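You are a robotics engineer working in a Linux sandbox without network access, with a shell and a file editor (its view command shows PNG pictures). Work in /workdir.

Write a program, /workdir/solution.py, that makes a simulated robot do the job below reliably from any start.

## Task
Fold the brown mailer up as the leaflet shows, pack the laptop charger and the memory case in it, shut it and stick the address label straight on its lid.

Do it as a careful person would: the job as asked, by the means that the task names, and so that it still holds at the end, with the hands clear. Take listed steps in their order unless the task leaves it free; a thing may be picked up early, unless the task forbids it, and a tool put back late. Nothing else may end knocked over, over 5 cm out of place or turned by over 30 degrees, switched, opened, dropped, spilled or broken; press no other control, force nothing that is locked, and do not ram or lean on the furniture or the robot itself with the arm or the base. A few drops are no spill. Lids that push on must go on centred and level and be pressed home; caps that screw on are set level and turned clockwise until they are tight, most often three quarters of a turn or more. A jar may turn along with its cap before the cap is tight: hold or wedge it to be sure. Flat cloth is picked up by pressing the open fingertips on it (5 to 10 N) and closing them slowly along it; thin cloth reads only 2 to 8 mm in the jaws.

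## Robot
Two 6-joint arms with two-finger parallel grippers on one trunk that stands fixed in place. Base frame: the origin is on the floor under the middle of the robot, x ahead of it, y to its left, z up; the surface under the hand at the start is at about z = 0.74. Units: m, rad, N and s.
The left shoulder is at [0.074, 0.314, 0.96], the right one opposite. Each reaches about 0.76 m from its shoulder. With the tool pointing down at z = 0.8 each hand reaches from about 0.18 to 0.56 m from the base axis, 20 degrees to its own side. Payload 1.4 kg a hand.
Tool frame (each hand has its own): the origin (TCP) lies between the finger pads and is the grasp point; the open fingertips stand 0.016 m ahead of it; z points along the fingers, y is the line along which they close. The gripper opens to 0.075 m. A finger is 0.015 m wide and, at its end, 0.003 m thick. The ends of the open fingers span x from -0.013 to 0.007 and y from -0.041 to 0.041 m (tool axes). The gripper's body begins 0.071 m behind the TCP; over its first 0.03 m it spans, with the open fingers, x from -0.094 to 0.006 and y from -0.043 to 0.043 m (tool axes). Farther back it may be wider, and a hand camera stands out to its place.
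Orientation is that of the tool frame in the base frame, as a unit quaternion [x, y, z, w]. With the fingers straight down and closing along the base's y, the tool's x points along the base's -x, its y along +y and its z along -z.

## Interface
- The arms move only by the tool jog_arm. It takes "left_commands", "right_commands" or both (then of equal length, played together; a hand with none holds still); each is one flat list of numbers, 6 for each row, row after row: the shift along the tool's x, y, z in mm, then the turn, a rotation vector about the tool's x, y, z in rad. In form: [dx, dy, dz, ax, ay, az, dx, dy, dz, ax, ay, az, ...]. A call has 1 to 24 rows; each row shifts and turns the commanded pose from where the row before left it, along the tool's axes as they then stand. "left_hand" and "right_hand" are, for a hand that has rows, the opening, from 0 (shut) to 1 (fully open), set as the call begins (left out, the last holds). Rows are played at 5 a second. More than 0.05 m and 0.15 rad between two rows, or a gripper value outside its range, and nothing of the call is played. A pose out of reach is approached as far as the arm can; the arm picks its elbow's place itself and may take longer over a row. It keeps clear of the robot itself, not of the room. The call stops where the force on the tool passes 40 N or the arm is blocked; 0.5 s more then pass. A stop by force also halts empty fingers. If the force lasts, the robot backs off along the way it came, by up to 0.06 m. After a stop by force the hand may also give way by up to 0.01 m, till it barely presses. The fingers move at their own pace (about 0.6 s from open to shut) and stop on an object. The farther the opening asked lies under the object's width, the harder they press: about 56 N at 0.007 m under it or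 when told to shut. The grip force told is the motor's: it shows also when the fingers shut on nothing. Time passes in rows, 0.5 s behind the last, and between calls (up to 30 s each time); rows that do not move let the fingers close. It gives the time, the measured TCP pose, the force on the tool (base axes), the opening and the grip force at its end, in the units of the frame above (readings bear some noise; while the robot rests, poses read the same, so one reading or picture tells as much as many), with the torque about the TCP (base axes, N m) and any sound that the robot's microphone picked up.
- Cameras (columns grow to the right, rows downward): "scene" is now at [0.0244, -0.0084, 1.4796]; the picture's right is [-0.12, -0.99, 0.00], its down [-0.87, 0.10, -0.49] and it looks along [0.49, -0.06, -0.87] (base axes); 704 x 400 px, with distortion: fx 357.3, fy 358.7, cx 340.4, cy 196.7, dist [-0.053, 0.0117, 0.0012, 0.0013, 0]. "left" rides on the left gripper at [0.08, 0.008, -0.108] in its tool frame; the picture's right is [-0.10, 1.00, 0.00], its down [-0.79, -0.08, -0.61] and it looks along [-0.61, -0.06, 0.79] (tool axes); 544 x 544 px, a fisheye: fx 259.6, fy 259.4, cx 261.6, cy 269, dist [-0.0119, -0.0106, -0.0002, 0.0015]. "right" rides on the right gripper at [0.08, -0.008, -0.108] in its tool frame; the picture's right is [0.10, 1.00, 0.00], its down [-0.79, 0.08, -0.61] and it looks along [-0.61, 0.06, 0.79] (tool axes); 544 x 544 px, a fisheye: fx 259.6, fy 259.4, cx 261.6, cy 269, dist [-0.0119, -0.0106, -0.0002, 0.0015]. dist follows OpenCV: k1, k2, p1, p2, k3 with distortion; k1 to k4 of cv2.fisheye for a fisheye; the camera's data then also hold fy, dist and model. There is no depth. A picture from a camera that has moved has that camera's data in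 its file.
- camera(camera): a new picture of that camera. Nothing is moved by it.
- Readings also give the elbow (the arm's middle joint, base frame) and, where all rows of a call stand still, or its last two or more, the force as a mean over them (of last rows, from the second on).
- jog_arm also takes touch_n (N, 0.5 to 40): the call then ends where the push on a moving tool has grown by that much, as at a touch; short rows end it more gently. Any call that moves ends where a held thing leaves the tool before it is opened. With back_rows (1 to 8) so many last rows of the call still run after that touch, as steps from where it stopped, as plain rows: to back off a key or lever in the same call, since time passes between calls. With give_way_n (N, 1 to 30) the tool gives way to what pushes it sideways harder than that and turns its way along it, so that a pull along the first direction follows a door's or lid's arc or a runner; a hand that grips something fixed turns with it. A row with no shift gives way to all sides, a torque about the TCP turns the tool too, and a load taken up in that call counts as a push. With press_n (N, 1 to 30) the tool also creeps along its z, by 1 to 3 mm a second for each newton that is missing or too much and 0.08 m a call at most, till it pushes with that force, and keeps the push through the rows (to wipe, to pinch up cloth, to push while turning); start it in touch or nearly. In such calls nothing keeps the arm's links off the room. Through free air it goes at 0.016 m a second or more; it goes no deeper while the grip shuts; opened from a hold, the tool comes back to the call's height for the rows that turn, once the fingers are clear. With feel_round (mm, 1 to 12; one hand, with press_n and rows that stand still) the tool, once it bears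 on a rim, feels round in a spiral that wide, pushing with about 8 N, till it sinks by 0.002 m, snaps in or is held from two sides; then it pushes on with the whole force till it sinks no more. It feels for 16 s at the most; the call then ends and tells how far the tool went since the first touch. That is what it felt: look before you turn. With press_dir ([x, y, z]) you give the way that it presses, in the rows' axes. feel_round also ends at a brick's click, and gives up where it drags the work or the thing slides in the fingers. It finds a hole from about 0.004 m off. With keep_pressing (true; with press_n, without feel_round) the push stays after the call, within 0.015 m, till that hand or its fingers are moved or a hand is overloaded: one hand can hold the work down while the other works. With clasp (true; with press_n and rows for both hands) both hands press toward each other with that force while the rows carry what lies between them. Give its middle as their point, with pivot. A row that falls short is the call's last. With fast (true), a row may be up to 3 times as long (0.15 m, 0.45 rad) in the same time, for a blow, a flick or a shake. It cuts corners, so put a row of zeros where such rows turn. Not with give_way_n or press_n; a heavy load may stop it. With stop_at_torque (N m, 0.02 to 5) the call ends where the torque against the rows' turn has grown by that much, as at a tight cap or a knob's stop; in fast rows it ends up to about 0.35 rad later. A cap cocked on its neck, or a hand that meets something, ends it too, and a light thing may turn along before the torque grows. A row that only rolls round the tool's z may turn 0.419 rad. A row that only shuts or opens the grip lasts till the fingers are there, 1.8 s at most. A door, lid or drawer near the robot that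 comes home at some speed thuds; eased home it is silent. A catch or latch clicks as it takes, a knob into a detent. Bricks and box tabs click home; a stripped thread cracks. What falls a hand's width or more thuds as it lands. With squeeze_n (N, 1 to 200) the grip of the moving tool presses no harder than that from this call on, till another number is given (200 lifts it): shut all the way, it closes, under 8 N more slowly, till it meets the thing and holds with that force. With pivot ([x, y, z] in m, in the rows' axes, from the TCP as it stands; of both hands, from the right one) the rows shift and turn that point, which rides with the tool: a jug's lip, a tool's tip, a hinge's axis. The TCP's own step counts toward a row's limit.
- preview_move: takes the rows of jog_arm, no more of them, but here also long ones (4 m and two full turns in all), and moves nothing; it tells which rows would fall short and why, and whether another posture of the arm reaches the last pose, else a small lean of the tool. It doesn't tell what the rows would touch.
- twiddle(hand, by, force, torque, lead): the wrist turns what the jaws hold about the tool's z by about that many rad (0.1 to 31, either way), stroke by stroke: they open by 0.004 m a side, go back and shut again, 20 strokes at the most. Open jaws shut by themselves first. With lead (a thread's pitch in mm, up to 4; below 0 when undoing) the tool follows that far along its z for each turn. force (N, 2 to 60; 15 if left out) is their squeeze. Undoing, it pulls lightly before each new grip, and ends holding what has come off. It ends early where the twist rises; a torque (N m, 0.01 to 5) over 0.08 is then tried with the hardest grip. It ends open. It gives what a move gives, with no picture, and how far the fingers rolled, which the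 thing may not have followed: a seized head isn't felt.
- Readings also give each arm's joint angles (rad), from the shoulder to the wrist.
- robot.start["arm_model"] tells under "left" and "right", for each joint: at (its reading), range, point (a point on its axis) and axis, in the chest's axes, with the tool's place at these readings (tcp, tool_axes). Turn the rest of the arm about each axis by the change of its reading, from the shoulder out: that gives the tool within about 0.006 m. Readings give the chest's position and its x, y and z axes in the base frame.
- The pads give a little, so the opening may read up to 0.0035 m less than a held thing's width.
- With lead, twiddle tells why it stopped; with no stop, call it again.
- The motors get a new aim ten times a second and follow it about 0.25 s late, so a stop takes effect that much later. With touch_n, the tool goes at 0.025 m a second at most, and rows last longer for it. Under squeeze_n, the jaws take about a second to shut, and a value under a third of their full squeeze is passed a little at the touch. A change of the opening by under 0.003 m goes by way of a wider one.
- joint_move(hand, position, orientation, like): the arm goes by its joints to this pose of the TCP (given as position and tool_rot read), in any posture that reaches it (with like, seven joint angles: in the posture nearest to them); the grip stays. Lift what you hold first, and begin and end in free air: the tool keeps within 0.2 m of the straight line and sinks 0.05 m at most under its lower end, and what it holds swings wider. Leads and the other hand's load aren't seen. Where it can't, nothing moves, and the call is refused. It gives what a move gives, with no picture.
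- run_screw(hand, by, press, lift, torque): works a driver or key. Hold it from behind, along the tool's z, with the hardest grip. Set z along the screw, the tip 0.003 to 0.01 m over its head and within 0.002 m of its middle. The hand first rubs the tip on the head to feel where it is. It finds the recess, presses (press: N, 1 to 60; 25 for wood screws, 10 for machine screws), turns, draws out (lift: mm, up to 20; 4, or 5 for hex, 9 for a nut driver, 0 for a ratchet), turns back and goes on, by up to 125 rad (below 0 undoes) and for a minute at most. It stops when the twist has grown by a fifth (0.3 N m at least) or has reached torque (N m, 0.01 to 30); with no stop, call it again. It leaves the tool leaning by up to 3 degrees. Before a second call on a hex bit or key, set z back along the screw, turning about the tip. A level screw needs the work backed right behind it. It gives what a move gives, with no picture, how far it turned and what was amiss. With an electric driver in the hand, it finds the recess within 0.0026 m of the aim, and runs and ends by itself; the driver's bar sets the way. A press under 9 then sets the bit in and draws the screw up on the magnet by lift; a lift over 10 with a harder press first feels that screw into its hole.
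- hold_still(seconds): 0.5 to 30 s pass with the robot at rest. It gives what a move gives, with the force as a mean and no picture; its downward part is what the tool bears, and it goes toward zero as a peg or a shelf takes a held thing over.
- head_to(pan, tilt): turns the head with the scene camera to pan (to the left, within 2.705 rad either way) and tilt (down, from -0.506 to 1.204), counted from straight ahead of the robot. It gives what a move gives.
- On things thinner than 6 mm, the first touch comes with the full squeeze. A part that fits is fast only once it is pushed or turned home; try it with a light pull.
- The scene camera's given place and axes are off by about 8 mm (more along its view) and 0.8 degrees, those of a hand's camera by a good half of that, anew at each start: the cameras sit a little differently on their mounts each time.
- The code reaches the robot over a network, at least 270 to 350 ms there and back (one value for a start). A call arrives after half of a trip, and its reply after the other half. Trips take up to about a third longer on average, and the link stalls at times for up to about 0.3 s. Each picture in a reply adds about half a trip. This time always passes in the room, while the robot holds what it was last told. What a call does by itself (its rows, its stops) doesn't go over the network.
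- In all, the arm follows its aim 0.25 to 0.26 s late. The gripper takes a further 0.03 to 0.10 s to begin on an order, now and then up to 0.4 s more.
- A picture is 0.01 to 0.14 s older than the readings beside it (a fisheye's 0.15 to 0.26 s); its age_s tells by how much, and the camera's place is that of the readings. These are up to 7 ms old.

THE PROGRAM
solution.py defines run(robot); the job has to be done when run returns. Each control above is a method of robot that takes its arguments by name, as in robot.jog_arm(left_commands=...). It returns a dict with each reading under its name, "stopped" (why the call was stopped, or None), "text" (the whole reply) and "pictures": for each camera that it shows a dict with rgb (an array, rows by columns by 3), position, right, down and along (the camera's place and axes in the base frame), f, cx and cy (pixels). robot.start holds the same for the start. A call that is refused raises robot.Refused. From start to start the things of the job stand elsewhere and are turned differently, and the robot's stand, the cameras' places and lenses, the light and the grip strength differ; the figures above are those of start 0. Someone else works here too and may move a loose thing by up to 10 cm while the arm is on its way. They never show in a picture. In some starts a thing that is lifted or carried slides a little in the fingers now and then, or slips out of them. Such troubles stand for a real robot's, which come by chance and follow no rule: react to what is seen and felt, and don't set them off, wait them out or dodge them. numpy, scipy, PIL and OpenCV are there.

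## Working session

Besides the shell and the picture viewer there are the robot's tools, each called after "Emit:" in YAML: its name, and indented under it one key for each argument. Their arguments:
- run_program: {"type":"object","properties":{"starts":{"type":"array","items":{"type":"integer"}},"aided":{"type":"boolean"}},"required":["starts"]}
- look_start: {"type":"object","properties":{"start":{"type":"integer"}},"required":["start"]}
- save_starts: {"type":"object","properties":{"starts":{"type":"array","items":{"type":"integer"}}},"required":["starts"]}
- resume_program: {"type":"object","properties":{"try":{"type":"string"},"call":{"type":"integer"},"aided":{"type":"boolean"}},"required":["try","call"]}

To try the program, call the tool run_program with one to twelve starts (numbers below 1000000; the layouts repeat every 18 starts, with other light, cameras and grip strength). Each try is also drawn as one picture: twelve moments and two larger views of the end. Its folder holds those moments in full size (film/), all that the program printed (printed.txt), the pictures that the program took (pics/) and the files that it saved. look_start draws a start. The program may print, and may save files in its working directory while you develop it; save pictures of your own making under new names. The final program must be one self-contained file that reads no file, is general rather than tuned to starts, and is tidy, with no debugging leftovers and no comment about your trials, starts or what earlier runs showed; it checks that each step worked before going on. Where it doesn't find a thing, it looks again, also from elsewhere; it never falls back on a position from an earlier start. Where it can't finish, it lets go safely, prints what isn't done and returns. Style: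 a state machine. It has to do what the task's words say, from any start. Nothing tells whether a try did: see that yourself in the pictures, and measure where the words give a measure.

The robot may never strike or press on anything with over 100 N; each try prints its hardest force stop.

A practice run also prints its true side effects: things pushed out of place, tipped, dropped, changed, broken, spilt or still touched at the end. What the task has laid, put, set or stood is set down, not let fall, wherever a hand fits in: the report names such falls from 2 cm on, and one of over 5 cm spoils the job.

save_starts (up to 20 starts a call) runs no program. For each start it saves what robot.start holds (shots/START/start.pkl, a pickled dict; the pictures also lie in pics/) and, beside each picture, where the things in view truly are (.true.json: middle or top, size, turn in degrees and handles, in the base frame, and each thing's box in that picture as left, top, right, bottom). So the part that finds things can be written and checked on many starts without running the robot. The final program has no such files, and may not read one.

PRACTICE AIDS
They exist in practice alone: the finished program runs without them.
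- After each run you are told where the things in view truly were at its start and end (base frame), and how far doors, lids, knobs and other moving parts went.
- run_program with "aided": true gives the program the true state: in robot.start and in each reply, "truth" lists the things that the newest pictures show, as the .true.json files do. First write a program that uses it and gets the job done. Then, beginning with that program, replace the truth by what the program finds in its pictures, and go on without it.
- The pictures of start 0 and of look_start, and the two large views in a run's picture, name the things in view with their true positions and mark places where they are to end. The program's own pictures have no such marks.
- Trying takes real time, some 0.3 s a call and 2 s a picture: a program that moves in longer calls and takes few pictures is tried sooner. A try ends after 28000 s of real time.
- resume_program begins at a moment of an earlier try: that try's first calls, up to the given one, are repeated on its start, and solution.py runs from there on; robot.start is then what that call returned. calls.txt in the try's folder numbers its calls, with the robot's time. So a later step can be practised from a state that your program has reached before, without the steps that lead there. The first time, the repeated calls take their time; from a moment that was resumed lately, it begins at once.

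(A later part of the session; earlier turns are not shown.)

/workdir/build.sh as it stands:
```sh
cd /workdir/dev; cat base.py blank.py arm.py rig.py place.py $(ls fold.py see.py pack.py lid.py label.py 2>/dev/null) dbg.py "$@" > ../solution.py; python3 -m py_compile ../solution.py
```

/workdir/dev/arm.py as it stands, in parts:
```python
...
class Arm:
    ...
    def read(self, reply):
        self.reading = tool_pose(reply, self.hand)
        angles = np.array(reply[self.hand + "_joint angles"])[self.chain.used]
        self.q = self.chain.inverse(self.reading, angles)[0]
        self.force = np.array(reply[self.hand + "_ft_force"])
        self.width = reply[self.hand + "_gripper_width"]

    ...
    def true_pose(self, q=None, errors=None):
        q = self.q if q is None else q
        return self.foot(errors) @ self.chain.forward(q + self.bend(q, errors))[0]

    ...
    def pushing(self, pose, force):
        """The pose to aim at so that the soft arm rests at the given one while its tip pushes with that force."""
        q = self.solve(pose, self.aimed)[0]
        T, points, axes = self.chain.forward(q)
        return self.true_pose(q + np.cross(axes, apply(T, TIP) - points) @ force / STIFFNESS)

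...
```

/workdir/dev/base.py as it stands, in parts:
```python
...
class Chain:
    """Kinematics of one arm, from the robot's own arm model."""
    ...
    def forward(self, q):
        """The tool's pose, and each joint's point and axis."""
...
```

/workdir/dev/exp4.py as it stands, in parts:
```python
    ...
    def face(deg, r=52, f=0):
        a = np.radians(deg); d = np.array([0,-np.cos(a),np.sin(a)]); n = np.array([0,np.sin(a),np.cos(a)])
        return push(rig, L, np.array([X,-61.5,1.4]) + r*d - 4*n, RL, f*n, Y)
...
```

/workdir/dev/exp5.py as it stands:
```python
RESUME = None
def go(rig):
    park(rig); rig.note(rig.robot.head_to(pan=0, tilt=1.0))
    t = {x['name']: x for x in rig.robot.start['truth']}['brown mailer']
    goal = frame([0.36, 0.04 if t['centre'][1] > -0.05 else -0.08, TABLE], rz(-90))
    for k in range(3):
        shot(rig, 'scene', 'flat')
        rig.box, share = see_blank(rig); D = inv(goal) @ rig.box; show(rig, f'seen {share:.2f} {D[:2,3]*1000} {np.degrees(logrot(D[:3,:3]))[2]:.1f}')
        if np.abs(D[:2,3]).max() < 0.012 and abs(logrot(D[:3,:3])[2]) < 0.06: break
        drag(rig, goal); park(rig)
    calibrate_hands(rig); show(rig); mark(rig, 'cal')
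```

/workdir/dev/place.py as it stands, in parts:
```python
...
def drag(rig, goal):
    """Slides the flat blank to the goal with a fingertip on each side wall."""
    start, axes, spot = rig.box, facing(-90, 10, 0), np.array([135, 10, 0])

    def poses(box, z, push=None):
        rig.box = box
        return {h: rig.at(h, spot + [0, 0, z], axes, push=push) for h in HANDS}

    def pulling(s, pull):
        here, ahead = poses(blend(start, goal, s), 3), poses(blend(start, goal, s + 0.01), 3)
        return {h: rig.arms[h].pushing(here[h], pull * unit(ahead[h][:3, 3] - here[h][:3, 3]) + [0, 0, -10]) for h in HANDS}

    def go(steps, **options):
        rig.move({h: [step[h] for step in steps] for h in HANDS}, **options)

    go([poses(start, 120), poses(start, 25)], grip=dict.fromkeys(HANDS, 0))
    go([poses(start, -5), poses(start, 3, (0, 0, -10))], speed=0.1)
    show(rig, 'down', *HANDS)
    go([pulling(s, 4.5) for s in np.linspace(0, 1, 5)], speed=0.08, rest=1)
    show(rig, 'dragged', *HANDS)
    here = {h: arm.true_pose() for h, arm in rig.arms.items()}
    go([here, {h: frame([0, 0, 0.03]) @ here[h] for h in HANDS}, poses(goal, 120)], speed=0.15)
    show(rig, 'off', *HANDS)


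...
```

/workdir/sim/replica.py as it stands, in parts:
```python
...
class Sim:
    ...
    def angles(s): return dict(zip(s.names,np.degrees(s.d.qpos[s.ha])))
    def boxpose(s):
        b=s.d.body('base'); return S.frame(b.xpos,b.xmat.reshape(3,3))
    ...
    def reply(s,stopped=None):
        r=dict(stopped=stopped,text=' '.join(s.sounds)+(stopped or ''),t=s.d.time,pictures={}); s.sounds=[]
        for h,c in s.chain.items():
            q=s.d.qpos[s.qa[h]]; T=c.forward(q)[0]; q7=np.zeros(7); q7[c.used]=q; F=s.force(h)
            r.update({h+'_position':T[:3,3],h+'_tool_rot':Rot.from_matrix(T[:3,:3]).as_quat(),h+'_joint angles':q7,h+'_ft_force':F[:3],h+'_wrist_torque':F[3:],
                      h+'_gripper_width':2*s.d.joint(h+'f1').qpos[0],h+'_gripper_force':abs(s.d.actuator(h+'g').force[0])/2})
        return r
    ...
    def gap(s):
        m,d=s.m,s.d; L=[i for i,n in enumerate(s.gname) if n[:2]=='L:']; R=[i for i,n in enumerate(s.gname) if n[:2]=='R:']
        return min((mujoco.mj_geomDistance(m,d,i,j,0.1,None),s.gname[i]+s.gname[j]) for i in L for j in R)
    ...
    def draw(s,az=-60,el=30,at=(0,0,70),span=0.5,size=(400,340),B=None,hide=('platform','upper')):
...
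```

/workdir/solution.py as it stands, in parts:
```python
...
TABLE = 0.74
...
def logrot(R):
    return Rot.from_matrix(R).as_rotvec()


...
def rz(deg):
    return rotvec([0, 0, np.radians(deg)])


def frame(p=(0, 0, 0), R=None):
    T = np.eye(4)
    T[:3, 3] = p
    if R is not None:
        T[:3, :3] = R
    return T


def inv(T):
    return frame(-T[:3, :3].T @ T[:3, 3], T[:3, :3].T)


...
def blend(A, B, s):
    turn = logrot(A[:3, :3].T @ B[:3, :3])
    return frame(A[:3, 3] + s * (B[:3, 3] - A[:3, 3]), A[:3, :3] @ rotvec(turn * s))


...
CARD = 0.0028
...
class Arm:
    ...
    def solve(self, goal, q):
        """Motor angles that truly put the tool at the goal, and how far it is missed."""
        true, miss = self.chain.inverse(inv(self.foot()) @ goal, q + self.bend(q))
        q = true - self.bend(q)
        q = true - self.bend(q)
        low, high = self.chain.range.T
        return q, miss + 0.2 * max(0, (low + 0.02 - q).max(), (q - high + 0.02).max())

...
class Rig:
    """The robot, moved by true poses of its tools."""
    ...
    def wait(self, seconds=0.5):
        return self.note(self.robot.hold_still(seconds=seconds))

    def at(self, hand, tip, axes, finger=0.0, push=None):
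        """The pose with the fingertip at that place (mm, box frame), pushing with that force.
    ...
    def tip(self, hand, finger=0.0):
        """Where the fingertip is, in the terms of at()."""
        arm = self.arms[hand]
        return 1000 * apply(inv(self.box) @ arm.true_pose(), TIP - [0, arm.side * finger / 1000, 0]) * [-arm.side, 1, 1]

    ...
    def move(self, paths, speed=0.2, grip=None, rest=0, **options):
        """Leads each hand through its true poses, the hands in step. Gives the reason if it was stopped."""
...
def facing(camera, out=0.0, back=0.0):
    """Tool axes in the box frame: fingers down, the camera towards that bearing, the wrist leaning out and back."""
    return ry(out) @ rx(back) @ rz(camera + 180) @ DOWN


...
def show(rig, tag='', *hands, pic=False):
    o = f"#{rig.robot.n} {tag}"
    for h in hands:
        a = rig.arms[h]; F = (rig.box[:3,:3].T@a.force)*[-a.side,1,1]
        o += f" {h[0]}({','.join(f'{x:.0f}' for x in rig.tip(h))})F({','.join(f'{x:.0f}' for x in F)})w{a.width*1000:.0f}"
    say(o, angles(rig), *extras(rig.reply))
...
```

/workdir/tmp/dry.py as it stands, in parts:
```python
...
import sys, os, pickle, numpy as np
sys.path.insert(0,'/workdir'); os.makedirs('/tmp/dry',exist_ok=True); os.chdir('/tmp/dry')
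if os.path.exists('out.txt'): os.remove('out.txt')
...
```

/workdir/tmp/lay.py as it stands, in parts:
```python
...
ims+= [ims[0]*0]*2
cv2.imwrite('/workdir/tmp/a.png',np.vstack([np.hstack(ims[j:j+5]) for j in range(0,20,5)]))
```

Emit:
run_program:
  starts: [16,4]
  aided: true

```text
start 16: the program ran to its end; ended at 74 s after 41 calls; force stops 0; side effects: none; picture: runs/018_start16/film.png
truly, at the start (base frame, m): brown mailer middle [0.334, -0.023, 0.741], turned -93.0 degrees; laptop charger middle [0.292, 0.352, 0.751], turned -82.0 degrees; brown mailer inside top [0.338, -0.023, 0.743], turned -93.0 degrees; memory case middle [0.493, 0.331, 0.748], turned -21.0 degrees; address label middle [0.476, -0.287, 0.815], turned -76.0 degrees; new keyboard middle [0.41, -0.565, 0.751], turned 0.0 degrees; retaining cap middle [0.431, -0.696, 0.767], turned -90.0 degrees; brown mailer left inner wall middle [0.345, 0.176, 0.741], turned to 0.0 degrees (shut 90.0, open 0.0); brown mailer left front ear middle [0.249, 0.104, 0.741], turned to -0.0 degrees (shut 90.0, open 0.0); brown mailer left wall top middle [0.343, 0.142, 0.741], turned to 0.0 degrees (shut 90.0, open 0.0); brown mailer left outer wall middle [0.341, 0.107, 0.741], turned to 0.0 degrees (shut 90.0, open 0.0); label feeder middle [0.501, -0.281, 0.777], turned -76.0 degrees; steel bracket middle [0.475, -0.707, 0.765], turned -90.0 degrees; retaining cap middle [0.519, -0.696, 0.767], turned -90.0 degrees; brown mailer right inner wall middle [0.323, -0.222, 0.741], turned to 0.0 degrees (shut 90.0, open 0.0); brown mailer left back ear middle [0.432, 0.094, 0.741], turned to 0.0 degrees (shut 90.0, open 0.0)
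truly, at the end (base frame, m): brown mailer middle [0.343, 0.017, 0.742], turned -92.0 degrees; laptop charger middle [0.292, 0.352, 0.751], turned -82.0 degrees; brown mailer inside top [0.347, 0.017, 0.743], turned -92.0 degrees; memory case middle [0.493, 0.331, 0.748], turned -21.0 degrees; address label middle [0.476, -0.287, 0.815], turned -76.0 degrees; brown mailer left inner wall middle [0.351, 0.216, 0.742], turned to -0.0 degrees (shut 90.0, open 0.0); brown mailer right inner wall middle [0.335, -0.182, 0.742], turned to -0.0 degrees (shut 90.0, open 0.0); brown mailer left wall top middle [0.349, 0.182, 0.742], turned to 0.5 degrees (shut 90.0, open 0.0); brown mailer right wall top middle [0.337, -0.148, 0.742], turned to 0.3 degrees (shut 90.0, open 0.0); brown mailer left outer wall middle [0.348, 0.147, 0.741], turned to -0.0 degrees (shut 90.0, open 0.0); label feeder middle [0.501, -0.281, 0.777], turned -76.0 degrees; brown mailer left front ear middle [0.256, 0.143, 0.742], turned to 0.0 degrees (shut 90.0, open 0.0); brown mailer right outer wall middle [0.338, -0.113, 0.741], turned to -0.0 degrees (shut 90.0, open 0.0); brown mailer left back ear middle [0.439, 0.136, 0.742], turned to 0.0 degrees (shut 90.0, open 0.0); brown mailer right front ear middle [0.247, -0.102, 0.742], turned to 0.0 degrees (shut 90.0, open 0.0); brown mailer right back ear middle [0.43, -0.109, 0.742], turned to 0.1 degrees (shut 90.0, open 0.0)
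truly, parts that move: brown mailer left inner wall turns from 90 (shut) to 0 (open) degrees: 0 at the start, 0 to 0 on the way, -0 at the end; brown mailer left front ear turns from 90 (shut) to 0 (open) degrees: -0 at the start, -0 to -0 on the way, 0 at the end; brown mailer left wall top turns from 90 (shut) to 0 (open) degrees: 0 at the start, 0 to 0.5 on the way, 0.5 at the end; brown mailer left outer wall turns from 90 (shut) to 0 (open) degrees: 0 at the start, 0 to 0 on the way, -0 at the end; brown mailer right inner wall turns from 90 (shut) to 0 (open) degrees: 0 at the start, 0 to 0 on the way, -0 at the end; brown mailer left back ear turns from 90 (shut) to 0 (open) degrees: 0 at the start, 0 to 0 on the way, 0 at the end; brown mailer right wall top turns from 90 (shut) to 0 (open) degrees: 0 at the start, 0 to 0.3 on the way, 0.3 at the end; brown mailer right outer wall turns from 90 (shut) to 0 (open) degrees: 0 at the start, 0 to 0 on the way, -0 at the end

start 4: the program ran to its end; ended at 97 s after 51 calls; force stops 0; side effects: none; picture: runs/018_start4/film.png
truly, at the start (base frame, m): brown mailer middle [0.29, -0.079, 0.741], turned -70.0 degrees; laptop charger middle [0.298, 0.228, 0.751], turned 104.0 degrees; brown mailer inside top [0.294, -0.078, 0.743], turned -70.0 degrees; memory case middle [0.454, 0.22, 0.748], turned -92.0 degrees; address label middle [0.382, -0.42, 0.815], turned -112.0 degrees; brown mailer left back ear middle [0.334, 0.068, 0.741], turned to 0.0 degrees (shut 90.0, open 0.0); brown mailer left wall top middle [0.233, 0.076, 0.741], turned to 0.0 degrees (shut 90.0, open 0.0); brown mailer left inner wall middle [0.221, 0.108, 0.741], turned to 0.0 degrees (shut 90.0, open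 0.0); brown mailer left outer wall middle [0.245, 0.043, 0.741], turned to 0.0 degrees (shut 90.0, open 0.0); brown mailer left lid wing middle [0.426, 0.089, 0.741], turned to 0.0 degrees (shut 90.0, open 0.0); brown mailer right outer wall middle [0.335, -0.201, 0.741], turned to 0.0 degrees (shut 90.0, open 0.0); brown mailer back wall middle [0.378, -0.047, 0.741], turned to -0.0 degrees (shut 90.0, open 0.0); brown mailer left front ear middle [0.162, 0.004, 0.741], turned to -0.0 degrees (shut 90.0, open 0.0); brown mailer right front ear middle [0.247, -0.226, 0.741], turned to -0.0 degrees (shut 90.0, open 0.0); brown mailer right wall top middle [0.347, -0.234, 0.741], turned to 0.0 degrees (shut 90.0, open 0.0); brown mailer front wall middle [0.203, -0.111, 0.741], turned to 0.0 degrees (shut 90.0, open 0.0)
truly, at the end (base frame, m): brown mailer middle [0.296, -0.088, 0.742], turned -69.0 degrees; laptop charger middle [0.298, 0.228, 0.751], turned 104.0 degrees; brown mailer inside top [0.299, -0.086, 0.743], turned -69.0 degrees; memory case middle [0.454, 0.22, 0.748], turned -92.0 degrees; address label middle [0.382, -0.42, 0.815], turned -112.0 degrees; brown mailer right inner wall middle [0.366, -0.274, 0.742], turned to -0.0 degrees (shut 90.0, open 0.0); brown mailer right wall top middle [0.354, -0.242, 0.742], turned to 0.9 degrees (shut 90.0, open 0.0); brown mailer right outer wall middle [0.341, -0.209, 0.741], turned to -0.0 degrees (shut 90.0, open 0.0); brown mailer right front ear middle [0.253, -0.234, 0.742], turned to 0.3 degrees (shut 90.0, open 0.0); label feeder middle [0.406, -0.43, 0.777], turned -112.0 degrees; brown mailer right back ear middle [0.424, -0.17, 0.742], turned to 0.3 degrees (shut 90.0, open 0.0); red lead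 middle [0.37, 0.415, 0.743]; brown mailer front wall middle [0.209, -0.12, 0.742], turned to 0.0 degrees (shut 90.0, open 0.0); red plug middle [0.219, 0.415, 0.745], turned -90.0 degrees; brown mailer back wall middle [0.383, -0.055, 0.742], turned to -0.0 degrees (shut 90.0, open 0.0); brown mailer left inner wall middle [0.226, 0.099, 0.742], turned to 0.0 degrees (shut 90.0, open 0.0)
truly, parts that move: brown mailer left back ear turns from 90 (shut) to 0 (open) degrees: 0 at the start, 0 to 0.1 on the way, 0.1 at the end; brown mailer left wall top turns from 90 (shut) to 0 (open) degrees: 0 at the start, 0 to 0 on the way, 0 at the end; brown mailer left inner wall turns from 90 (shut) to 0 (open) degrees: 0 at the start, 0 to 0 on the way, 0 at the end; brown mailer left outer wall turns from 90 (shut) to 0 (open) degrees: 0 at the start, 0 to 0 on the way, 0 at the end; brown mailer left lid wing turns from 90 (shut) to 0 (open) degrees: 0 at the start, 0 to 0 on the way, -0 at the end; brown mailer right outer wall turns from 90 (shut) to 0 (open) degrees: 0 at the start, -0.1 to 0.2 on the way, -0 at the end; brown mailer back wall turns from 90 (shut) to 0 (open) degrees: -0 at the start, -0 to -0 on the way, -0 at the end; brown mailer left front ear turns from 90 (shut) to 0 (open) degrees: -0 at the start, -0 to -0 on the way, -0 at the end
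```

```bash
cd /workdir; tail -n 30 runs/018*/out.txt runs/019*/out.txt 2>/dev/null
```

```text
==> runs/018_start16/out.txt <==
#4 seen 0.70 [ 48. -12.] -3.0  |334,-23,-93
#6 down l(133,6,1)F(-2,3,8)w0 r(135,6,2)F(-1,-4,12)w0  |334,-23,-93
#7 dragged l(134,9,0)F(-4,-0,6)w0 r(139,-2,4)F(3,-3,9)w0  |343,17,-92
#8 off l(135,12,124)F(0,-2,-1)w0 r(133,10,122)F(3,-4,-2)w0  |343,17,-92
#11 seen 0.71 [ 4. -4.] -3.0  |343,17,-92
cal [353.4  14.3 740. ] [1.6 0.9 0.3 1.  1.7 0.6 1.8 1.  0.8 1.2 1.6 0.9]
#41   |343,17,-92
MARK cal 41 t 73.7

==> runs/018_start4/out.txt <==
#4 seen 0.57 [-12. -68.] 21.0  |290,-79,-70
#6 down l(137,10,4)F(-1,-1,1)w0 r(132,8,2)F(0,-4,9)w0  |290,-79,-70 left hand out of reach, approached as far as the arm can: row 2 (row 2: the arm would meet the robot's body; short by 0.011 m and 0.0 rad)
#7 dragged l(144,-109,3)F(0,-1,1)w0 r(111,-13,1)F(-3,-4,13)w0  |290,-79,-70 left hand out of reach, approached as far as the arm can: row 1 (row 1: the arm would meet the robot's body; short by 0.017 m and 0.052 rad)
#8 off l(133,6,117)F(3,-6,-2)w0 r(145,10,105)F(-0,-4,-1)w0  |290,-80,-70
#11 seen 0.55 [-12. -68.] 21.0  |290,-80,-70
#13 down l(136,5,4)F(0,0,1)w0 r(142,3,0)F(0,-3,21)w0  |290,-80,-70 left hand out of reach, approached as far as the arm can: row 2 (row 2: the arm would meet the robot's body; short by 0.013 m and 0.0 rad)
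#14 dragged l(140,-113,4)F(1,-0,-0)w0 r(121,-14,-0)F(-1,0,26)w0  |290,-80,-70 left hand out of reach, approached as far as the arm can: row 1 (row 1: the arm would meet the robot's body; short by 0.02 m and 0.052 rad)
#15 off l(136,9,119)F(3,-7,-0)w0 r(143,6,87)F(1,1,-2)w0  |290,-80,-70
#18 seen 0.56 [-12. -68.] 21.0  |290,-80,-70
#20 down l(140,4,3)F(1,1,1)w0 r(143,2,-3)F(2,-3,32)w0  |290,-80,-70 left hand out of reach, approached as far as the arm can: row 2 (row 2: the arm would meet the robot's body; short by 0.012 m and 0.0 rad)
#21 dragged l(144,-115,3)F(0,0,2)w0 r(123,-16,-4)F(1,-2,35)w0  |290,-80,-70 left hand out of reach, approached as far as the arm can: row 1 (row 1: the arm would meet the robot's body; short by 0.018 m and 0.052 rad)
#22 off l(136,11,115)F(3,-6,-0)w0 r(138,8,73)F(1,-1,-1)w0  |290,-81,-70
the left hand cannot reach [0.3 0.  0.8]
cal [306.5 -87.5 740. ] [0.2]
#51   |296,-88,-69
MARK cal 51 t 97.3
```

```bash
cd /workdir; cat > tmp/fr.py <<'E'
import pickle,numpy as np,sys
np.set_printoptions(precision=1,suppress=True,linewidth=200)
sys.path.insert(0,'/workdir'); import solution as S
for f in sys.argv[1:]:
    L=pickle.load(open(f,'rb')); D=[d for d in L['defl']]
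    st=L['state']
    for h in S.HANDS:
        c=S.Chain.__new__(S.Chain); c.__dict__.update(st['chains'][h])
        E=[];Ld=[];P=[]
        for d in D:
            if d['h']!=h or np.abs(d['F']).max()>7.5: continue
            T=c.forward(d['q'])[0]
            if T[2,3]<0.79: continue
            E.append((d['q']-d['path'][-1])*1000); Ld.append(d['lead']*1000); P.append((T[:3,3]-c.forward(d['path'][-1])[0][:3,3])*1000)
        E,Ld,P=map(np.array,(E,Ld,P))
        k=[np.polyfit(Ld[:,j],E[:,j],1) for j in range(6)]
        print(f[5:18],h,len(E),'slope',np.round([a[0] for a in k],2).tolist(),'off',np.array([a[1] for a in k]),'res',np.array([np.std(E[:,j]-np.polyval(k[j],Ld[:,j])) for j in range(6)]),'tip mean',P.mean(0),'sd',P.std(0))
E
python3 tmp/fr.py runs/018_start16/log.pkl runs/018_start4/log.pkl
```

```text
018_start16/l left 11 slope [0.49, 0.66, 0.67, 0.66, 0.52, 0.25] off [ 0.4  3.  -8.8  8.  -0.   1.8] res [2.4 4.  5.4 5.3 2.7 3. ] tip mean [ 0.7 -0.6  1.6] sd [1.3 1.1 1.6]
018_start16/l right 11 slope [0.74, 0.46, 0.8, 0.95, 0.56, 0.51] off [ 0.6  0.1  3.1 -2.6 -0.4  1.4] res [3.4 3.8 5.3 3.8 2.4 2.7] tip mean [-1.2  0.3 -0.6] sd [1.3 1.6 2.4]
018_start4/lo left 14 slope [0.4, 0.34, 0.27, 0.58, 0.61, 0.13] off [-0.6  1.1  2.8 -3.4  3.9 -2.4] res [ 4.6  9.9 13.1  7.1  2.4  5.5] tip mean [-0.7  0.8 -1.8] sd [2.4 1.6 2.2]
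018_start4/lo right 9 slope [1.67, 2.02, -6.75, -2.41, 0.35, 0.23] off [  16.5    3.9   59.1 -129.6   39.8    0.6] res [10.9 38.5 71.2 75.4 13.7 11. ] tip mean [ -3.5  -3.6 -29.1] sd [ 2.9  3.1 17.3]/workdir/tmp/fr.py:16: RankWarning: Polyfit may be poorly conditioned
  k=[np.polyfit(Ld[:,j],E[:,j],1) for j in range(6)]
```

```bash
cd /workdir; sed -i 's/^FRICTION = .*/FRICTION = np.array([0.2, 0.36, 0.25, 0.08, 0.04, 0.035])/' dev/arm.py
sed -i 's/facing(-90, 10, 0), np.array(\[135, 10, 0\])/facing(0, 5, 0), np.array([132, 35, 0])/' dev/place.py
cat > dev/fold.py <<'E'


# ---------------------------------------------------------------- folding
# Places are in mm in the box frame, written for the right hand (Rig.at mirrors them for the left).
OTHER = {"left": "right", "right": "left"}
TOP = 1000 * CARD


def cs(deg):
    return np.cos(np.radians(deg)), np.sin(np.radians(deg))


def stand_by(rig, hand):
    return rig.at(hand, (230, -40, 170), facing(-30, 10))


def bear_down(rig, hand, force):
    """Presses down with that force from where the hand touches."""
    arm = rig.arms[hand]
    rig.move({hand: [arm.pushing(arm.true_pose(), np.array([0, 0, -force]))]}, speed=0.15)


def hold(rig, hand, spot, axes, force=22, over=100):
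    """Pins the mailer to the table with the shut fingers."""
    x, y = spot
    rig.move({hand: [rig.at(hand, (x, y, over), axes)]}, grip={hand: 0})
    rig.move({hand: [rig.at(hand, (x, y, 20), axes), rig.at(hand, (x, y, -2), axes)]}, speed=0.15)
    bear_down(rig, hand, force)
    show(rig, 'hold', hand)


def let_go(rig, hand, lift=100):
    """Takes the load off without shifting what the hand rests on, and lifts the hand."""
    here = rig.arms[hand].true_pose()
    rig.move({hand: [here, frame([0, 0, lift / 1000]) @ here]}, speed=0.15)


def nick(rig, hand, x, side, angle):
    """Starts a wall's crease: one fingertip pins the blank, the other pad takes the wall's edge, and the hand rolls."""
    def pose(roll, width, z=TOP, push=None, y=54):
        return rig.at(hand, (x, side * y, z), facing(0, 0, side * roll), side * width / 2, push)

    rig.move({hand: [pose(0, 75, 70), pose(-2, 75, 15)]}, grip={hand: 0.075})
    rig.move({hand: [pose(-2.5, 75, -1)]}, speed=0.08)
    rig.move({hand: [pose(-2.5, 70, push=(0, 0, -18))]}, speed=0.12)
    show(rig, 'down', hand)
    rig.move({hand: [pose(-2.5, 69, push=(0, 0, -18))]}, grip={hand: 0.055}, rest=3, squeeze_n=10)
    show(rig, 'pinch', hand)
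    width = 1000 * rig.arms[hand].width
    rig.move({hand: [pose(r, width, push=(0, 0, -18)) for r in np.linspace(0, angle, 6)]}, speed=0.08, rest=4)
    show(rig, 'roll', hand, pic=True)
    rig.move({hand: [pose(angle, width + 4, push=(0, 0, -8))]}, grip={hand: 0.075}, squeeze_n=200)
    rig.move({hand: [pose(angle, 75, 3, y=50), pose(angle * 0.6, 75, 50, y=30), pose(0, 75, 100, y=30)]}, speed=0.15)
    show(rig, 'nicked', hand)


def on_wall(side, x, angle, r, off):
    """The place r along the front (-1) or back (1) wall when it is raised by the angle, and off its outer face."""
    c, s = cs(angle)
    return np.array([x, side * (61.5 + r * c + off * s), 1.4 + r * s - off * c])


def wall_push(side, angle):
    c, s = cs(angle)
    return np.clip((angle - 10) / 25, 0, 5) * np.array([0, -side * s, c])


def raise_back(rig, hand):
    holder = OTHER[hand]
    nick(rig, hand, 112, 1, 48)
    low = facing(-90, 55)
    rig.move({hand: [rig.at(hand, (190, 90, 100), facing(-60, 30)), rig.at(hand, (170, 132, 40), low)]}, grip={hand: 0})
    hold(rig, holder, (45, -30), facing(0, 0, 28), 25)
    rig.move({hand: [rig.at(hand, (150, 132, 6), low), rig.at(hand, (74, 130, 6), low)]}, speed=0.1)
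    show(rig, 'under', hand, pic=True)
    arc = [(25, 70, 14), (40, 70, 12), (55, 70, 10), (70, 68, 8), (85, 66, 7), (100, 60, 6), (112, 56, 6), (124, 54, 6), (136, 54, 6)]
    for part in (arc[:3], arc[3:6], arc[6:]):
        rig.move({hand: [rig.at(hand, on_wall(1, 70, a, r, off), facing(-90, np.interp(a, [70, 136], [55, 40])), push=wall_push(1, a))
                         for a, r, off in part]}, speed=0.1)
        show(rig, f'back{part[-1][0]}', hand, holder, pic=True)
    rig.wait(8)
    rig.move({hand: [rig.at(hand, on_wall(1, 72, a, 54, 8), facing(-90, 50)) for a in (120, 100, 80, 60)]
              + [rig.at(hand, (200, 110, 70), facing(-90, 45)), rig.at(hand, (230, 40, 130), facing(-60, 25)), stand_by(rig, hand)]}, speed=0.15)
    show(rig, 'back done', hand, pic=True)
E
cat > sim/harness.py <<'E'
import sys, os, time, numpy as np, cv2
sys.path[:0]=['/workdir','/workdir/sim']
os.makedirs('/tmp/dry',exist_ok=True); os.chdir('/tmp/dry')
import solution as S
from replica import Sim
np.set_printoptions(precision=1,suppress=True,linewidth=200)
PICS=[]; VIEW=[dict(az=-30,el=25,span=0.6)]
def setup(err=(0,0,0,0), cls=None, quiet=False, **k):
    k.setdefault('fr',0.5)
    sim=Sim(**k); rig=(cls or S.Rig)(sim); sim.n=0
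    B=sim.boxpose(); rig.box=S.frame([B[0,3],B[1,3],0.74],B[:3,:3])@S.frame(np.array(err[:3])/1000,S.rz(err[3])); sim.B0=B; sim.quiet=quiet
    return sim,rig
def status(rig,tag='',*hands,pic=False):
    sim=rig.robot
    if sim.quiet: return
    B=S.inv(rig.box); o=f'{sim.d.time:3.0f} {tag}'
    for h in hands:
        a=rig.arms[h]; F=(B[:3,:3]@a.force)*[-a.side,1,1]
        o+=f" {h[0]}({','.join(f'{x:.0f}' for x in rig.tip(h))})F({','.join(f'{x:.0f}' for x in F)})w{a.width*1000:.0f}"
    D=S.inv(sim.B0)@sim.boxpose(); r=np.degrees(S.logrot(D[:3,:3])); A=sim.angles(); old=getattr(sim,'shown',{})
    ch={n:a for n,a in A.items() if abs(a-old.get(n,0))>2}; old.update(ch); sim.shown=old
    o+=' '+' '.join(f'{n}={a:.0f}' for n,a in ch.items())
    x=np.r_[D[:3,3]*1000,r]
    if np.abs(x-getattr(sim,'boxshown',0)).max()>1: o+=f" BOX({','.join(f'{v:.0f}' for v in x)})"; sim.boxshown=x
    g=sim.gap()
    if g[0]<0.015: o+=f' GAP {g[0]*1000:.0f} {g[1]}'
    T={}
    for k,f in sim.touch.items():
        a,b=k.split('~'); a,b=(a,b) if ':' in a else (b,a); a=a[:2]+('f'+a[4] if a[2:4] in('f+','f-') and a[4]!='0' else 'f' if a[2:4] in ('f+','f-') else a[2:5]); T[a+'~'+b]=max(T.get(a+'~'+b,0),f)
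    print(o,' '.join(f'{k}:{f:.0f}' for k,f in T.items() if f>0.3), rig.reply['text']); sim.touch={}
    if pic:
        for v in VIEW:
            im=sim.draw(B=sim.B0,**v); cv2.putText(im,tag,(4,16),0,0.5,(0,0,200),1); PICS.append(im)
S.show=status; S.say=print; S.shot=lambda *a:None; S.mark=lambda *a:None
def save(cols=4):
    if not PICS: return
    while len(PICS)%cols: PICS.append(PICS[0]*0+255)
    cv2.imwrite('/workdir/tmp/a.png',np.vstack([np.hstack(PICS[i:i+cols]) for i in range(0,len(PICS),cols)]))
E
cat > sim/t2.py <<'E'
from harness import *
from solution import *
sim,rig=setup(box=(0.36,0.02,-90))
try: raise_back(rig,'left')
finally: save(3)
E
./build.sh exp5.py; cd sim; python3 t2.py
```

```text
  7 down l(112,91,1)F(-2,4,18)w75  L:f~table:14 L:f~lo:8 
  9 pinch l(112,91,1)F(-2,6,17)w67  BOX(-0,1,-0,-0,-0,-0) L:f~table:25 L:f~lo:17 L:pad~lbe:11 
 13 roll l(111,82,26)F(-0,7,16)w57 B=48 L=-3 lbe=10 BOX(0,-1,-0,-0,-0,-0) L:pad~lbe:27 L:f~lo:21 
 17 nicked l(112,67,99)F(1,-4,-1)w75 B=13 lbe=-0 BOX(2,-5,0,-0,-0,1) L:pad~lbe:17 L:f~lo:16 
 28 hold r(44,-29,4)F(0,1,25)w-0  BOX(1,-3,-0,0,0,1) R:f~base:18 
 30 under l(88,136,2)F(6,4,-0)w-0 B=17 L=-0 lbe=2 lw=-10 BOX(7,2,-0,0,0,-4) R:f~base:36 L:f1~lw:6 L:f2~lw:7 L:f~table:38 L:f2~lbe:2 
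 32 back55 l(84,115,44)F(5,6,-3)w-0 r(47,-27,4)F(0,1,25)w-0 B=50 L=-7 lbe=28 lw=-15 BOX(8,3,-0,0,0,-6) L:f2~lbe:3 L:f1~lw:4 L:f2~lw:5 R:f~base:30 L:f~table:1 L:f~lbe:2 
 34 back100 l(88,72,57)F(7,9,0)w-0 r(47,-27,4)F(0,1,25)w-0 B=94 L=-15 lbe=48 lw=-37 L:f1~lw:3 L:f2~lw:1 L:f~lbe:8 R:f~base:27 L:bod~lw:2 
 35 back136 l(90,71,54)F(7,14,7)w-0 r(47,-27,4)F(0,1,25)w-0 L=-3 lw=-51 L:bod~lw:2 L:f~lbe:12 R:f~base:27 
 42 back done l(230,-39,170)F(0,3,0)w-0 B=42 lbe=33 lw=-21 L:bod~lw:3 L:f~lbe:11 R:f~base:27 
```

View /workdir/tmp/a.png

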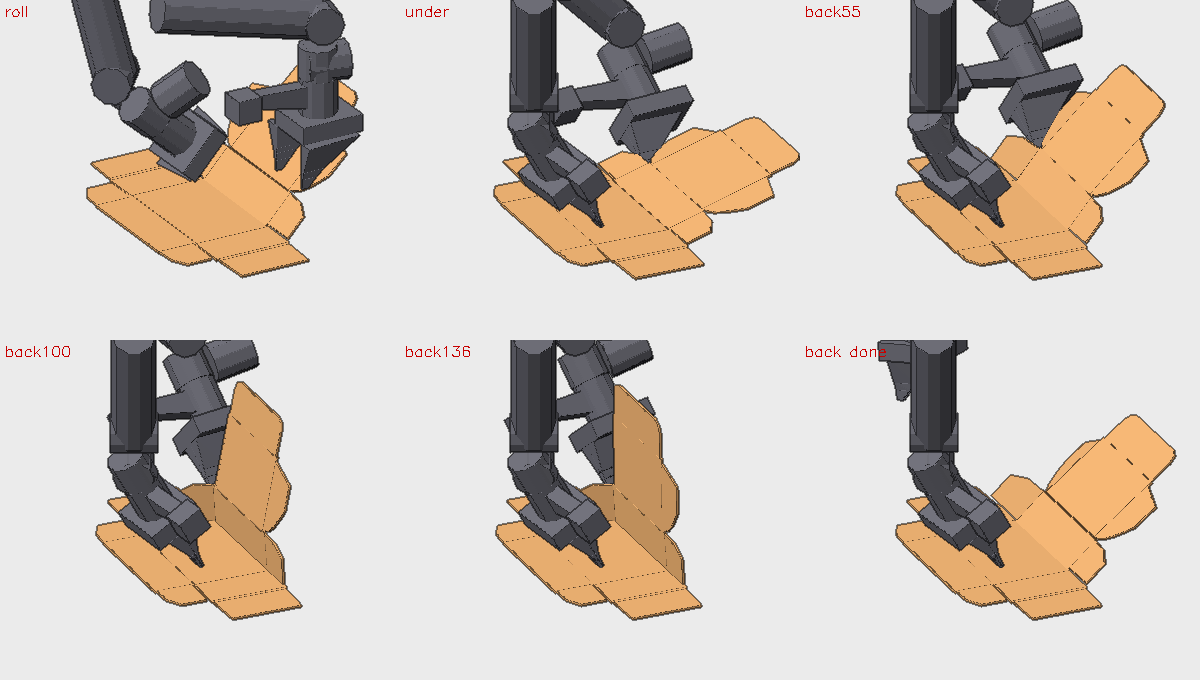

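```bash
cd /workdir; python3 - <<'E'
s=open('dev/fold.py').read()
i=s.index('def raise_back')
s=s[:i]+'''def raise_back(rig, hand):
    holder = OTHER[hand]
    nick(rig, hand, 112, 1, 48)

    def axes(lean, yaw):
        return rz(yaw) @ facing(-90, lean)

    rig.move({hand: [rig.at(hand, (190, 100, 110), facing(-60, 30)), rig.at(hand, (185, 180, 50), axes(58, -15))]}, grip={hand: 0})
    hold(rig, holder, (45, -30), facing(0, 0, 28), 25)
    rig.move({hand: [rig.at(hand, (170, 185, 7), axes(58, -15)), rig.at(hand, (122, 185, 7), axes(58, -15))]}, speed=0.1)
    show(rig, 'under', hand, pic=True)
    rig.move({hand: [rig.at(hand, (112, 175, 30), axes(60, -5)), rig.at(hand, (95, 150, 45), axes(60, 10))]}, speed=0.1)
    show(rig, 'lift', hand, pic=True)
    arc = [(55, 70, 10, 60, 25), (70, 60, 8, 58, 25), (85, 54, 7, 55, 20), (100, 52, 6, 52, 10), (112, 52, 6, 50, 5), (124, 52, 6, 50, 0), (136, 52, 6, 50, 0)]
    for part in (arc[:2], arc[2:4], arc[4:]):
        rig.move({hand: [rig.at(hand, on_wall(1, 70, a, r, off), axes(lean, yaw), push=wall_push(1, a))
                         for a, r, off, lean, yaw in part]}, speed=0.1)
        show(rig, f'back{part[-1][0]}', hand, holder, pic=True)
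    rig.wait(8)
    rig.move({hand: [rig.at(hand, on_wall(1, 72, a, 54, 8), axes(52, yaw)) for a, yaw in ((120, 0), (100, 10), (80, 15), (60, 20))]
              + [rig.at(hand, (200, 110, 70), facing(-90, 45)), rig.at(hand, (230, 40, 130), facing(-60, 25)), stand_by(rig, hand)]}, speed=0.15)
    show(rig, 'back done', hand, pic=True)
'''
open('dev/fold.py','w').write(s)
E
./build.sh exp5.py; cd sim; python3 t2.py 2>&1 | tail -8
```

```text
  File "/workdir/solution.py", line 657, in raise_back
    rig.move({hand: [rig.at(hand, on_wall(1, 70, a, r, off), axes(lean, yaw), push=wall_push(1, a))
    ~~~~~~~~^^^^^^^^^^^^^^^^^^^^^^^^^^^^^^^^^^^^^^^^^^^^^^^^^^^^^^^^^^^^^^^^^^^^^^^^^^^^^^^^^^^^^^^
                     for a, r, off, lean, yaw in part]}, speed=0.1)
                     ^^^^^^^^^^^^^^^^^^^^^^^^^^^^^^^^^^^^^^^^^^^^^^
  File "/workdir/solution.py", line 467, in move
    raise Trouble(f"the {h} hand cannot reach {np.round(p[k + 1][:3, 3], 3)}")
solution.Trouble: the left hand cannot reach [0.5 0.1 0.8]
```

```bash
cd /workdir; cat > sim/reach.py <<'E'
from harness import *
from solution import *
import pickle
st=pickle.load(open('/workdir/shots/16/start.pkl','rb'))
class R: start=st
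rig=Rig(R)
def ok(h,tip,axes,cy,cx=0.36,**k):
    rig.box=frame([cx,cy,TABLE],rz(-90)); a=rig.arms[h]; T=rig.at(h,tip,axes,**k)
    T0=rig.at(h,(150,-40,120),facing(-30,10)); q=a.solve(T0,a.chain.at)[0]
    for s in np.linspace(0.1,1,10): q,m=a.solve(blend(T0,T,s),q)
    lo,hi=a.chain.range.T; mg=np.minimum(q-lo,hi-q)
    return (f'{np.degrees(mg.min()):3.0f}j{mg.argmin()+1}' if m<0.003 else f'  -j{mg.argmin()+1}')
E
cd sim; python3 - <<'E'
from reach import *
print(rig.arms['left'].chain.range.round(2).tolist())
for tip in [(122,185,7),(95,150,45),(70,110,52),(70,73,54),(70,28,42)]:
  for cy in (-0.03,0.06):
    print(tip,cy,' | '.join(' '.join(ok('left',tip,rz(yaw)@facing(-90,l),cy) for yaw in (-20,-10,0,10,20,30)) for l in (50,60)))
E
```

```text
[[-2.58, 3.02], [-1.54, 2.06], [0.03, 3.05], [-1.54, 1.54], [0.03, 3.11], [-2.06, 2.06]]
(122, 185, 7) -0.03  45j5  41j5  36j4   -j3   -j4   -j4 |  36j5  31j5  28j5   -j3   -j4   -j4
(122, 185, 7) 0.06  41j5  38j5  16j4   -j4   -j4   -j4 |  31j5  28j5   -j3   -j4   -j4   -j4
(95, 150, 45) -0.03  47j5  42j5  39j5  23j4   -j4   -j4 |  39j5  33j5  29j5  21j4   -j4   -j4
(95, 150, 45) 0.06  42j5  39j5  34j4   8j4   -j4   -j4 |  32j5  29j5  28j5   -j3   -j4   -j4
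(70, 110, 52) -0.03  50j5  44j5  40j5  38j5  16j4   -j4 |  42j5  35j5  30j5  28j5   6j4   -j4
(70, 110, 52) 0.06  43j5  40j5  38j5  28j4   7j4   -j4 |  34j5  30j5  28j5  23j4   -j4   -j4
(70, 73, 54) -0.03  50j5  45j5  41j5  38j5  31j4   8j4 |  43j5  36j5  31j5  28j5  27j4   -j4
(70, 73, 54) 0.06  43j5  40j5  38j5  37j4  20j4   2j4 |  34j5  30j5  28j5  29j5   9j4   -j4
(70, 28, 42) -0.03  46j3  46j5  41j5  39j5  38j5  27j4 |  42j3  37j5  31j5  28j5  28j5  18j4
(70, 28, 42) 0.06  44j5  40j5  38j5  38j5  32j4  18j4 |  34j5  30j5  28j5  29j5  23j4   6j4
```

```bash
cd /workdir; sed -i 's/(112, 175, 30), axes(60, -5)), rig.at(hand, (95, 150, 45), axes(60, 10))/(112, 175, 30), axes(60, -10)), rig.at(hand, (95, 152, 45), axes(62, -2))/; s/arc = \[(55, 70, 10, 60, 25), (70, 60, 8, 58, 25), (85, 54, 7, 55, 20)/arc = [(55, 78, 16, 62, 6), (70, 66, 11, 60, 12), (85, 54, 8, 56, 15)/; s/(80, 15), (60, 20))/(80, 12), (60, 10))/' dev/fold.py; ./build.sh exp5.py; cd sim; python3 t2.py 2>&1 | tail -7
```

```text
 28 hold r(44,-29,4)F(0,1,25)w-0  BOX(1,-3,-0,0,0,1) R:f~base:16 
 30 under l(124,186,6)F(2,4,-1)w-0  R:f~base:22 L:f1~lw:4 L:f2~lw:1 
 32 lift l(99,154,43)F(0,-5,1)w-0 B=26 L=4 lw=32 L:f2~lw:3 R:f~base:23 
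 34 back70 l(88,113,69)F(7,3,1)w-0 r(44,-29,4)F(0,1,26)w-0 B=65 L=-33 lw=48 L:f2~lw:2 R:f~base:27 L:bod~lw:7 L:f~lw:5 
 35 back100 l(84,73,69)F(10,8,7)w-0 r(44,-29,4)F(0,1,26)w-0 B=109 L=-84 lw=63 L:bod~lw:12 L:f~lw:6 R:f~base:27 
 37 back136 l(83,54,60)F(11,8,11)w-0 r(44,-29,4)F(0,1,26)w-0 B=129 L=-98 lw=60 L:bod~lw:13 L:f~lw:4 R:f~base:27 
 44 back done l(230,-39,170)F(0,3,0)w-0 B=64 L=-14 lw=30 L:bod~lw:13 L:f~lw:4 R:f~base:27 L:f~B:6 
```

```bash
cd /workdir/sim; sed -i 's/^try: raise_back/VIEW[:]=[dict(az=130,el=15,span=0.42,at=(-80,120,70),hide=("platform","upper","R:","fore"))]\ntry: raise_back/' t2.py; python3 t2.py >/dev/null; python3 -c "
import cv2;i=cv2.imread('/workdir/tmp/a.png');cv2.imwrite('/workdir/tmp/a.png',i[:680])"
```

```text
(no output)
```

View /workdir/tmp/a.png

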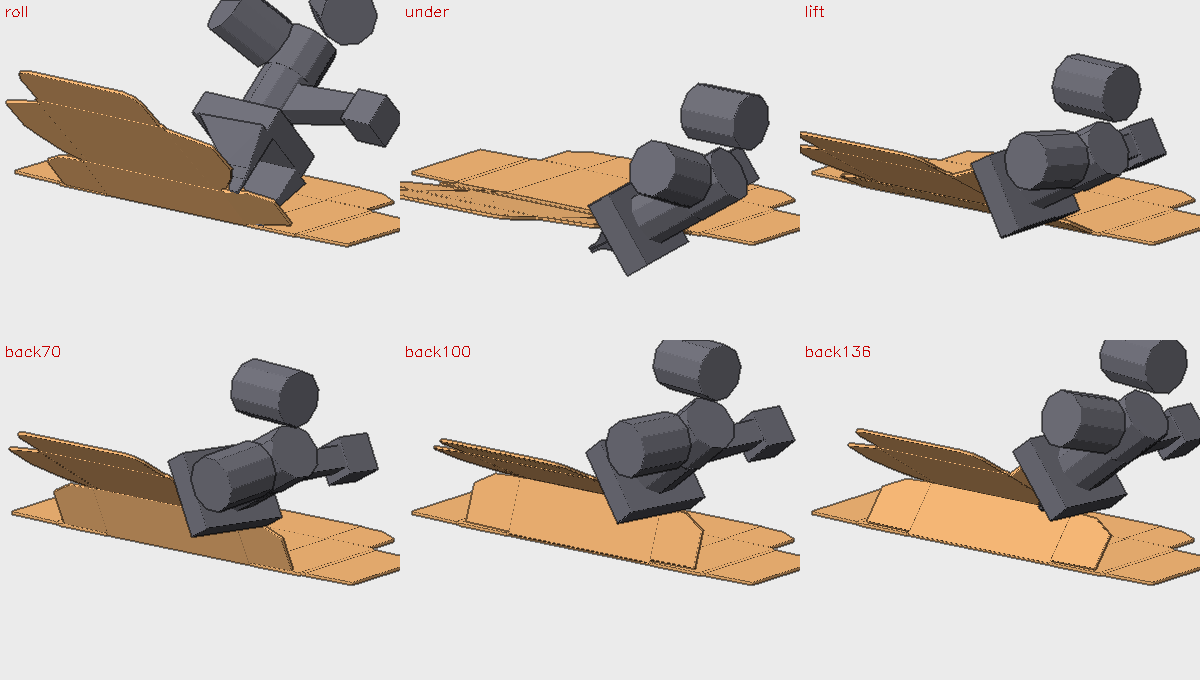

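```bash
cd /workdir; python3 - <<'E'
s=open('dev/fold.py').read()
i=s.index('    def axes(lean, yaw):')
s=s[:i]+'''    def pose(tip, lean, yaw, roll, push=None):
        return rig.at(hand, tip, rz(yaw) @ facing(-90, lean) @ rz(roll), push=push)

    def behind(x, angle, r, *turns):
        return pose(on_wall(1, x, angle, r, 6), *turns, push=wall_push(1, angle) * min(1, 55 / r))

    rig.move({hand: [rig.at(hand, (190, 100, 110), facing(-60, 30)), pose((185, 180, 50), 58, -15, 0)]}, grip={hand: 0})
    hold(rig, holder, (45, -30), facing(0, 0, 28), 25)
    rig.move({hand: [pose((170, 185, 7), 58, -15, 0), pose((124, 185, 7), 58, -15, 0)]}, speed=0.1)
    show(rig, 'under', hand, pic=True)
    rig.move({hand: [behind(118, 28, 125, 64, -12, 22), behind(110, 50, 120, 70, -2, 35), behind(102, 70, 112, 70, 8, 25)]}, speed=0.1)
    show(rig, 'lift', hand, pic=True)
    rig.move({hand: [behind(88, 78, 90, 68, 12, 20), behind(72, 85, 58, 65, 12, 12)]}, speed=0.1)
    show(rig, 'slide', hand, pic=True)
    rig.move({hand: [behind(70, 100, 52, 60, 8, 0), behind(70, 118, 52, 55, 0, -8), behind(70, 136, 52, 52, -5, -15)]}, speed=0.1)
    show(rig, 'over', hand, holder, pic=True)
    rig.wait(8)
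    rig.move({hand: [pose(on_wall(1, 72, a, 54, 8), *turns) for a, *turns in ((115, 55, 0, -8), (90, 62, 10, 10), (62, 66, 10, 22))]
              + [pose((185, 115, 70), 62, 5, 10), rig.at(hand, (230, 40, 130), facing(-60, 25)), stand_by(rig, hand)]}, speed=0.15)
    show(rig, 'back done', hand, pic=True)
'''
open('dev/fold.py','w').write(s)
E
./build.sh exp5.py; cd sim; python3 t2.py 2>&1 | tail -5; python3 -c "
from reach import *
A=facing(-90,70)@rz(30); print(A[:,0].round(2).tolist())"
```

```text
 30 under l(126,185,7)F(2,4,-1)w-0  R:f~base:22 L:f2~lw:2 
 34 lift l(105,107,105)F(-1,-4,1)w0 B=54 L=22 lw=17 L:f2~lw:2 R:f~base:24 L:f~lw:3 
 35 slide l(72,76,68)F(3,8,1)w-0 B=78 L=9 lw=5 L:f~lw:5 R:f~base:24 L:f~L:11 
 37 over l(67,30,48)F(1,7,4)w-0 r(44,-29,4)F(0,0,26)w-0 B=127 L=-2 T=-4 L:f~L:6 R:f~base:25 L:f~B:6 
 46 back done l(230,-39,170)F(0,3,0)w-0 B=64 L=6 T=-0 L:f~B:6 R:j5~T:0 R:f~base:26 
[-0.17, -0.87, 0.47]
```

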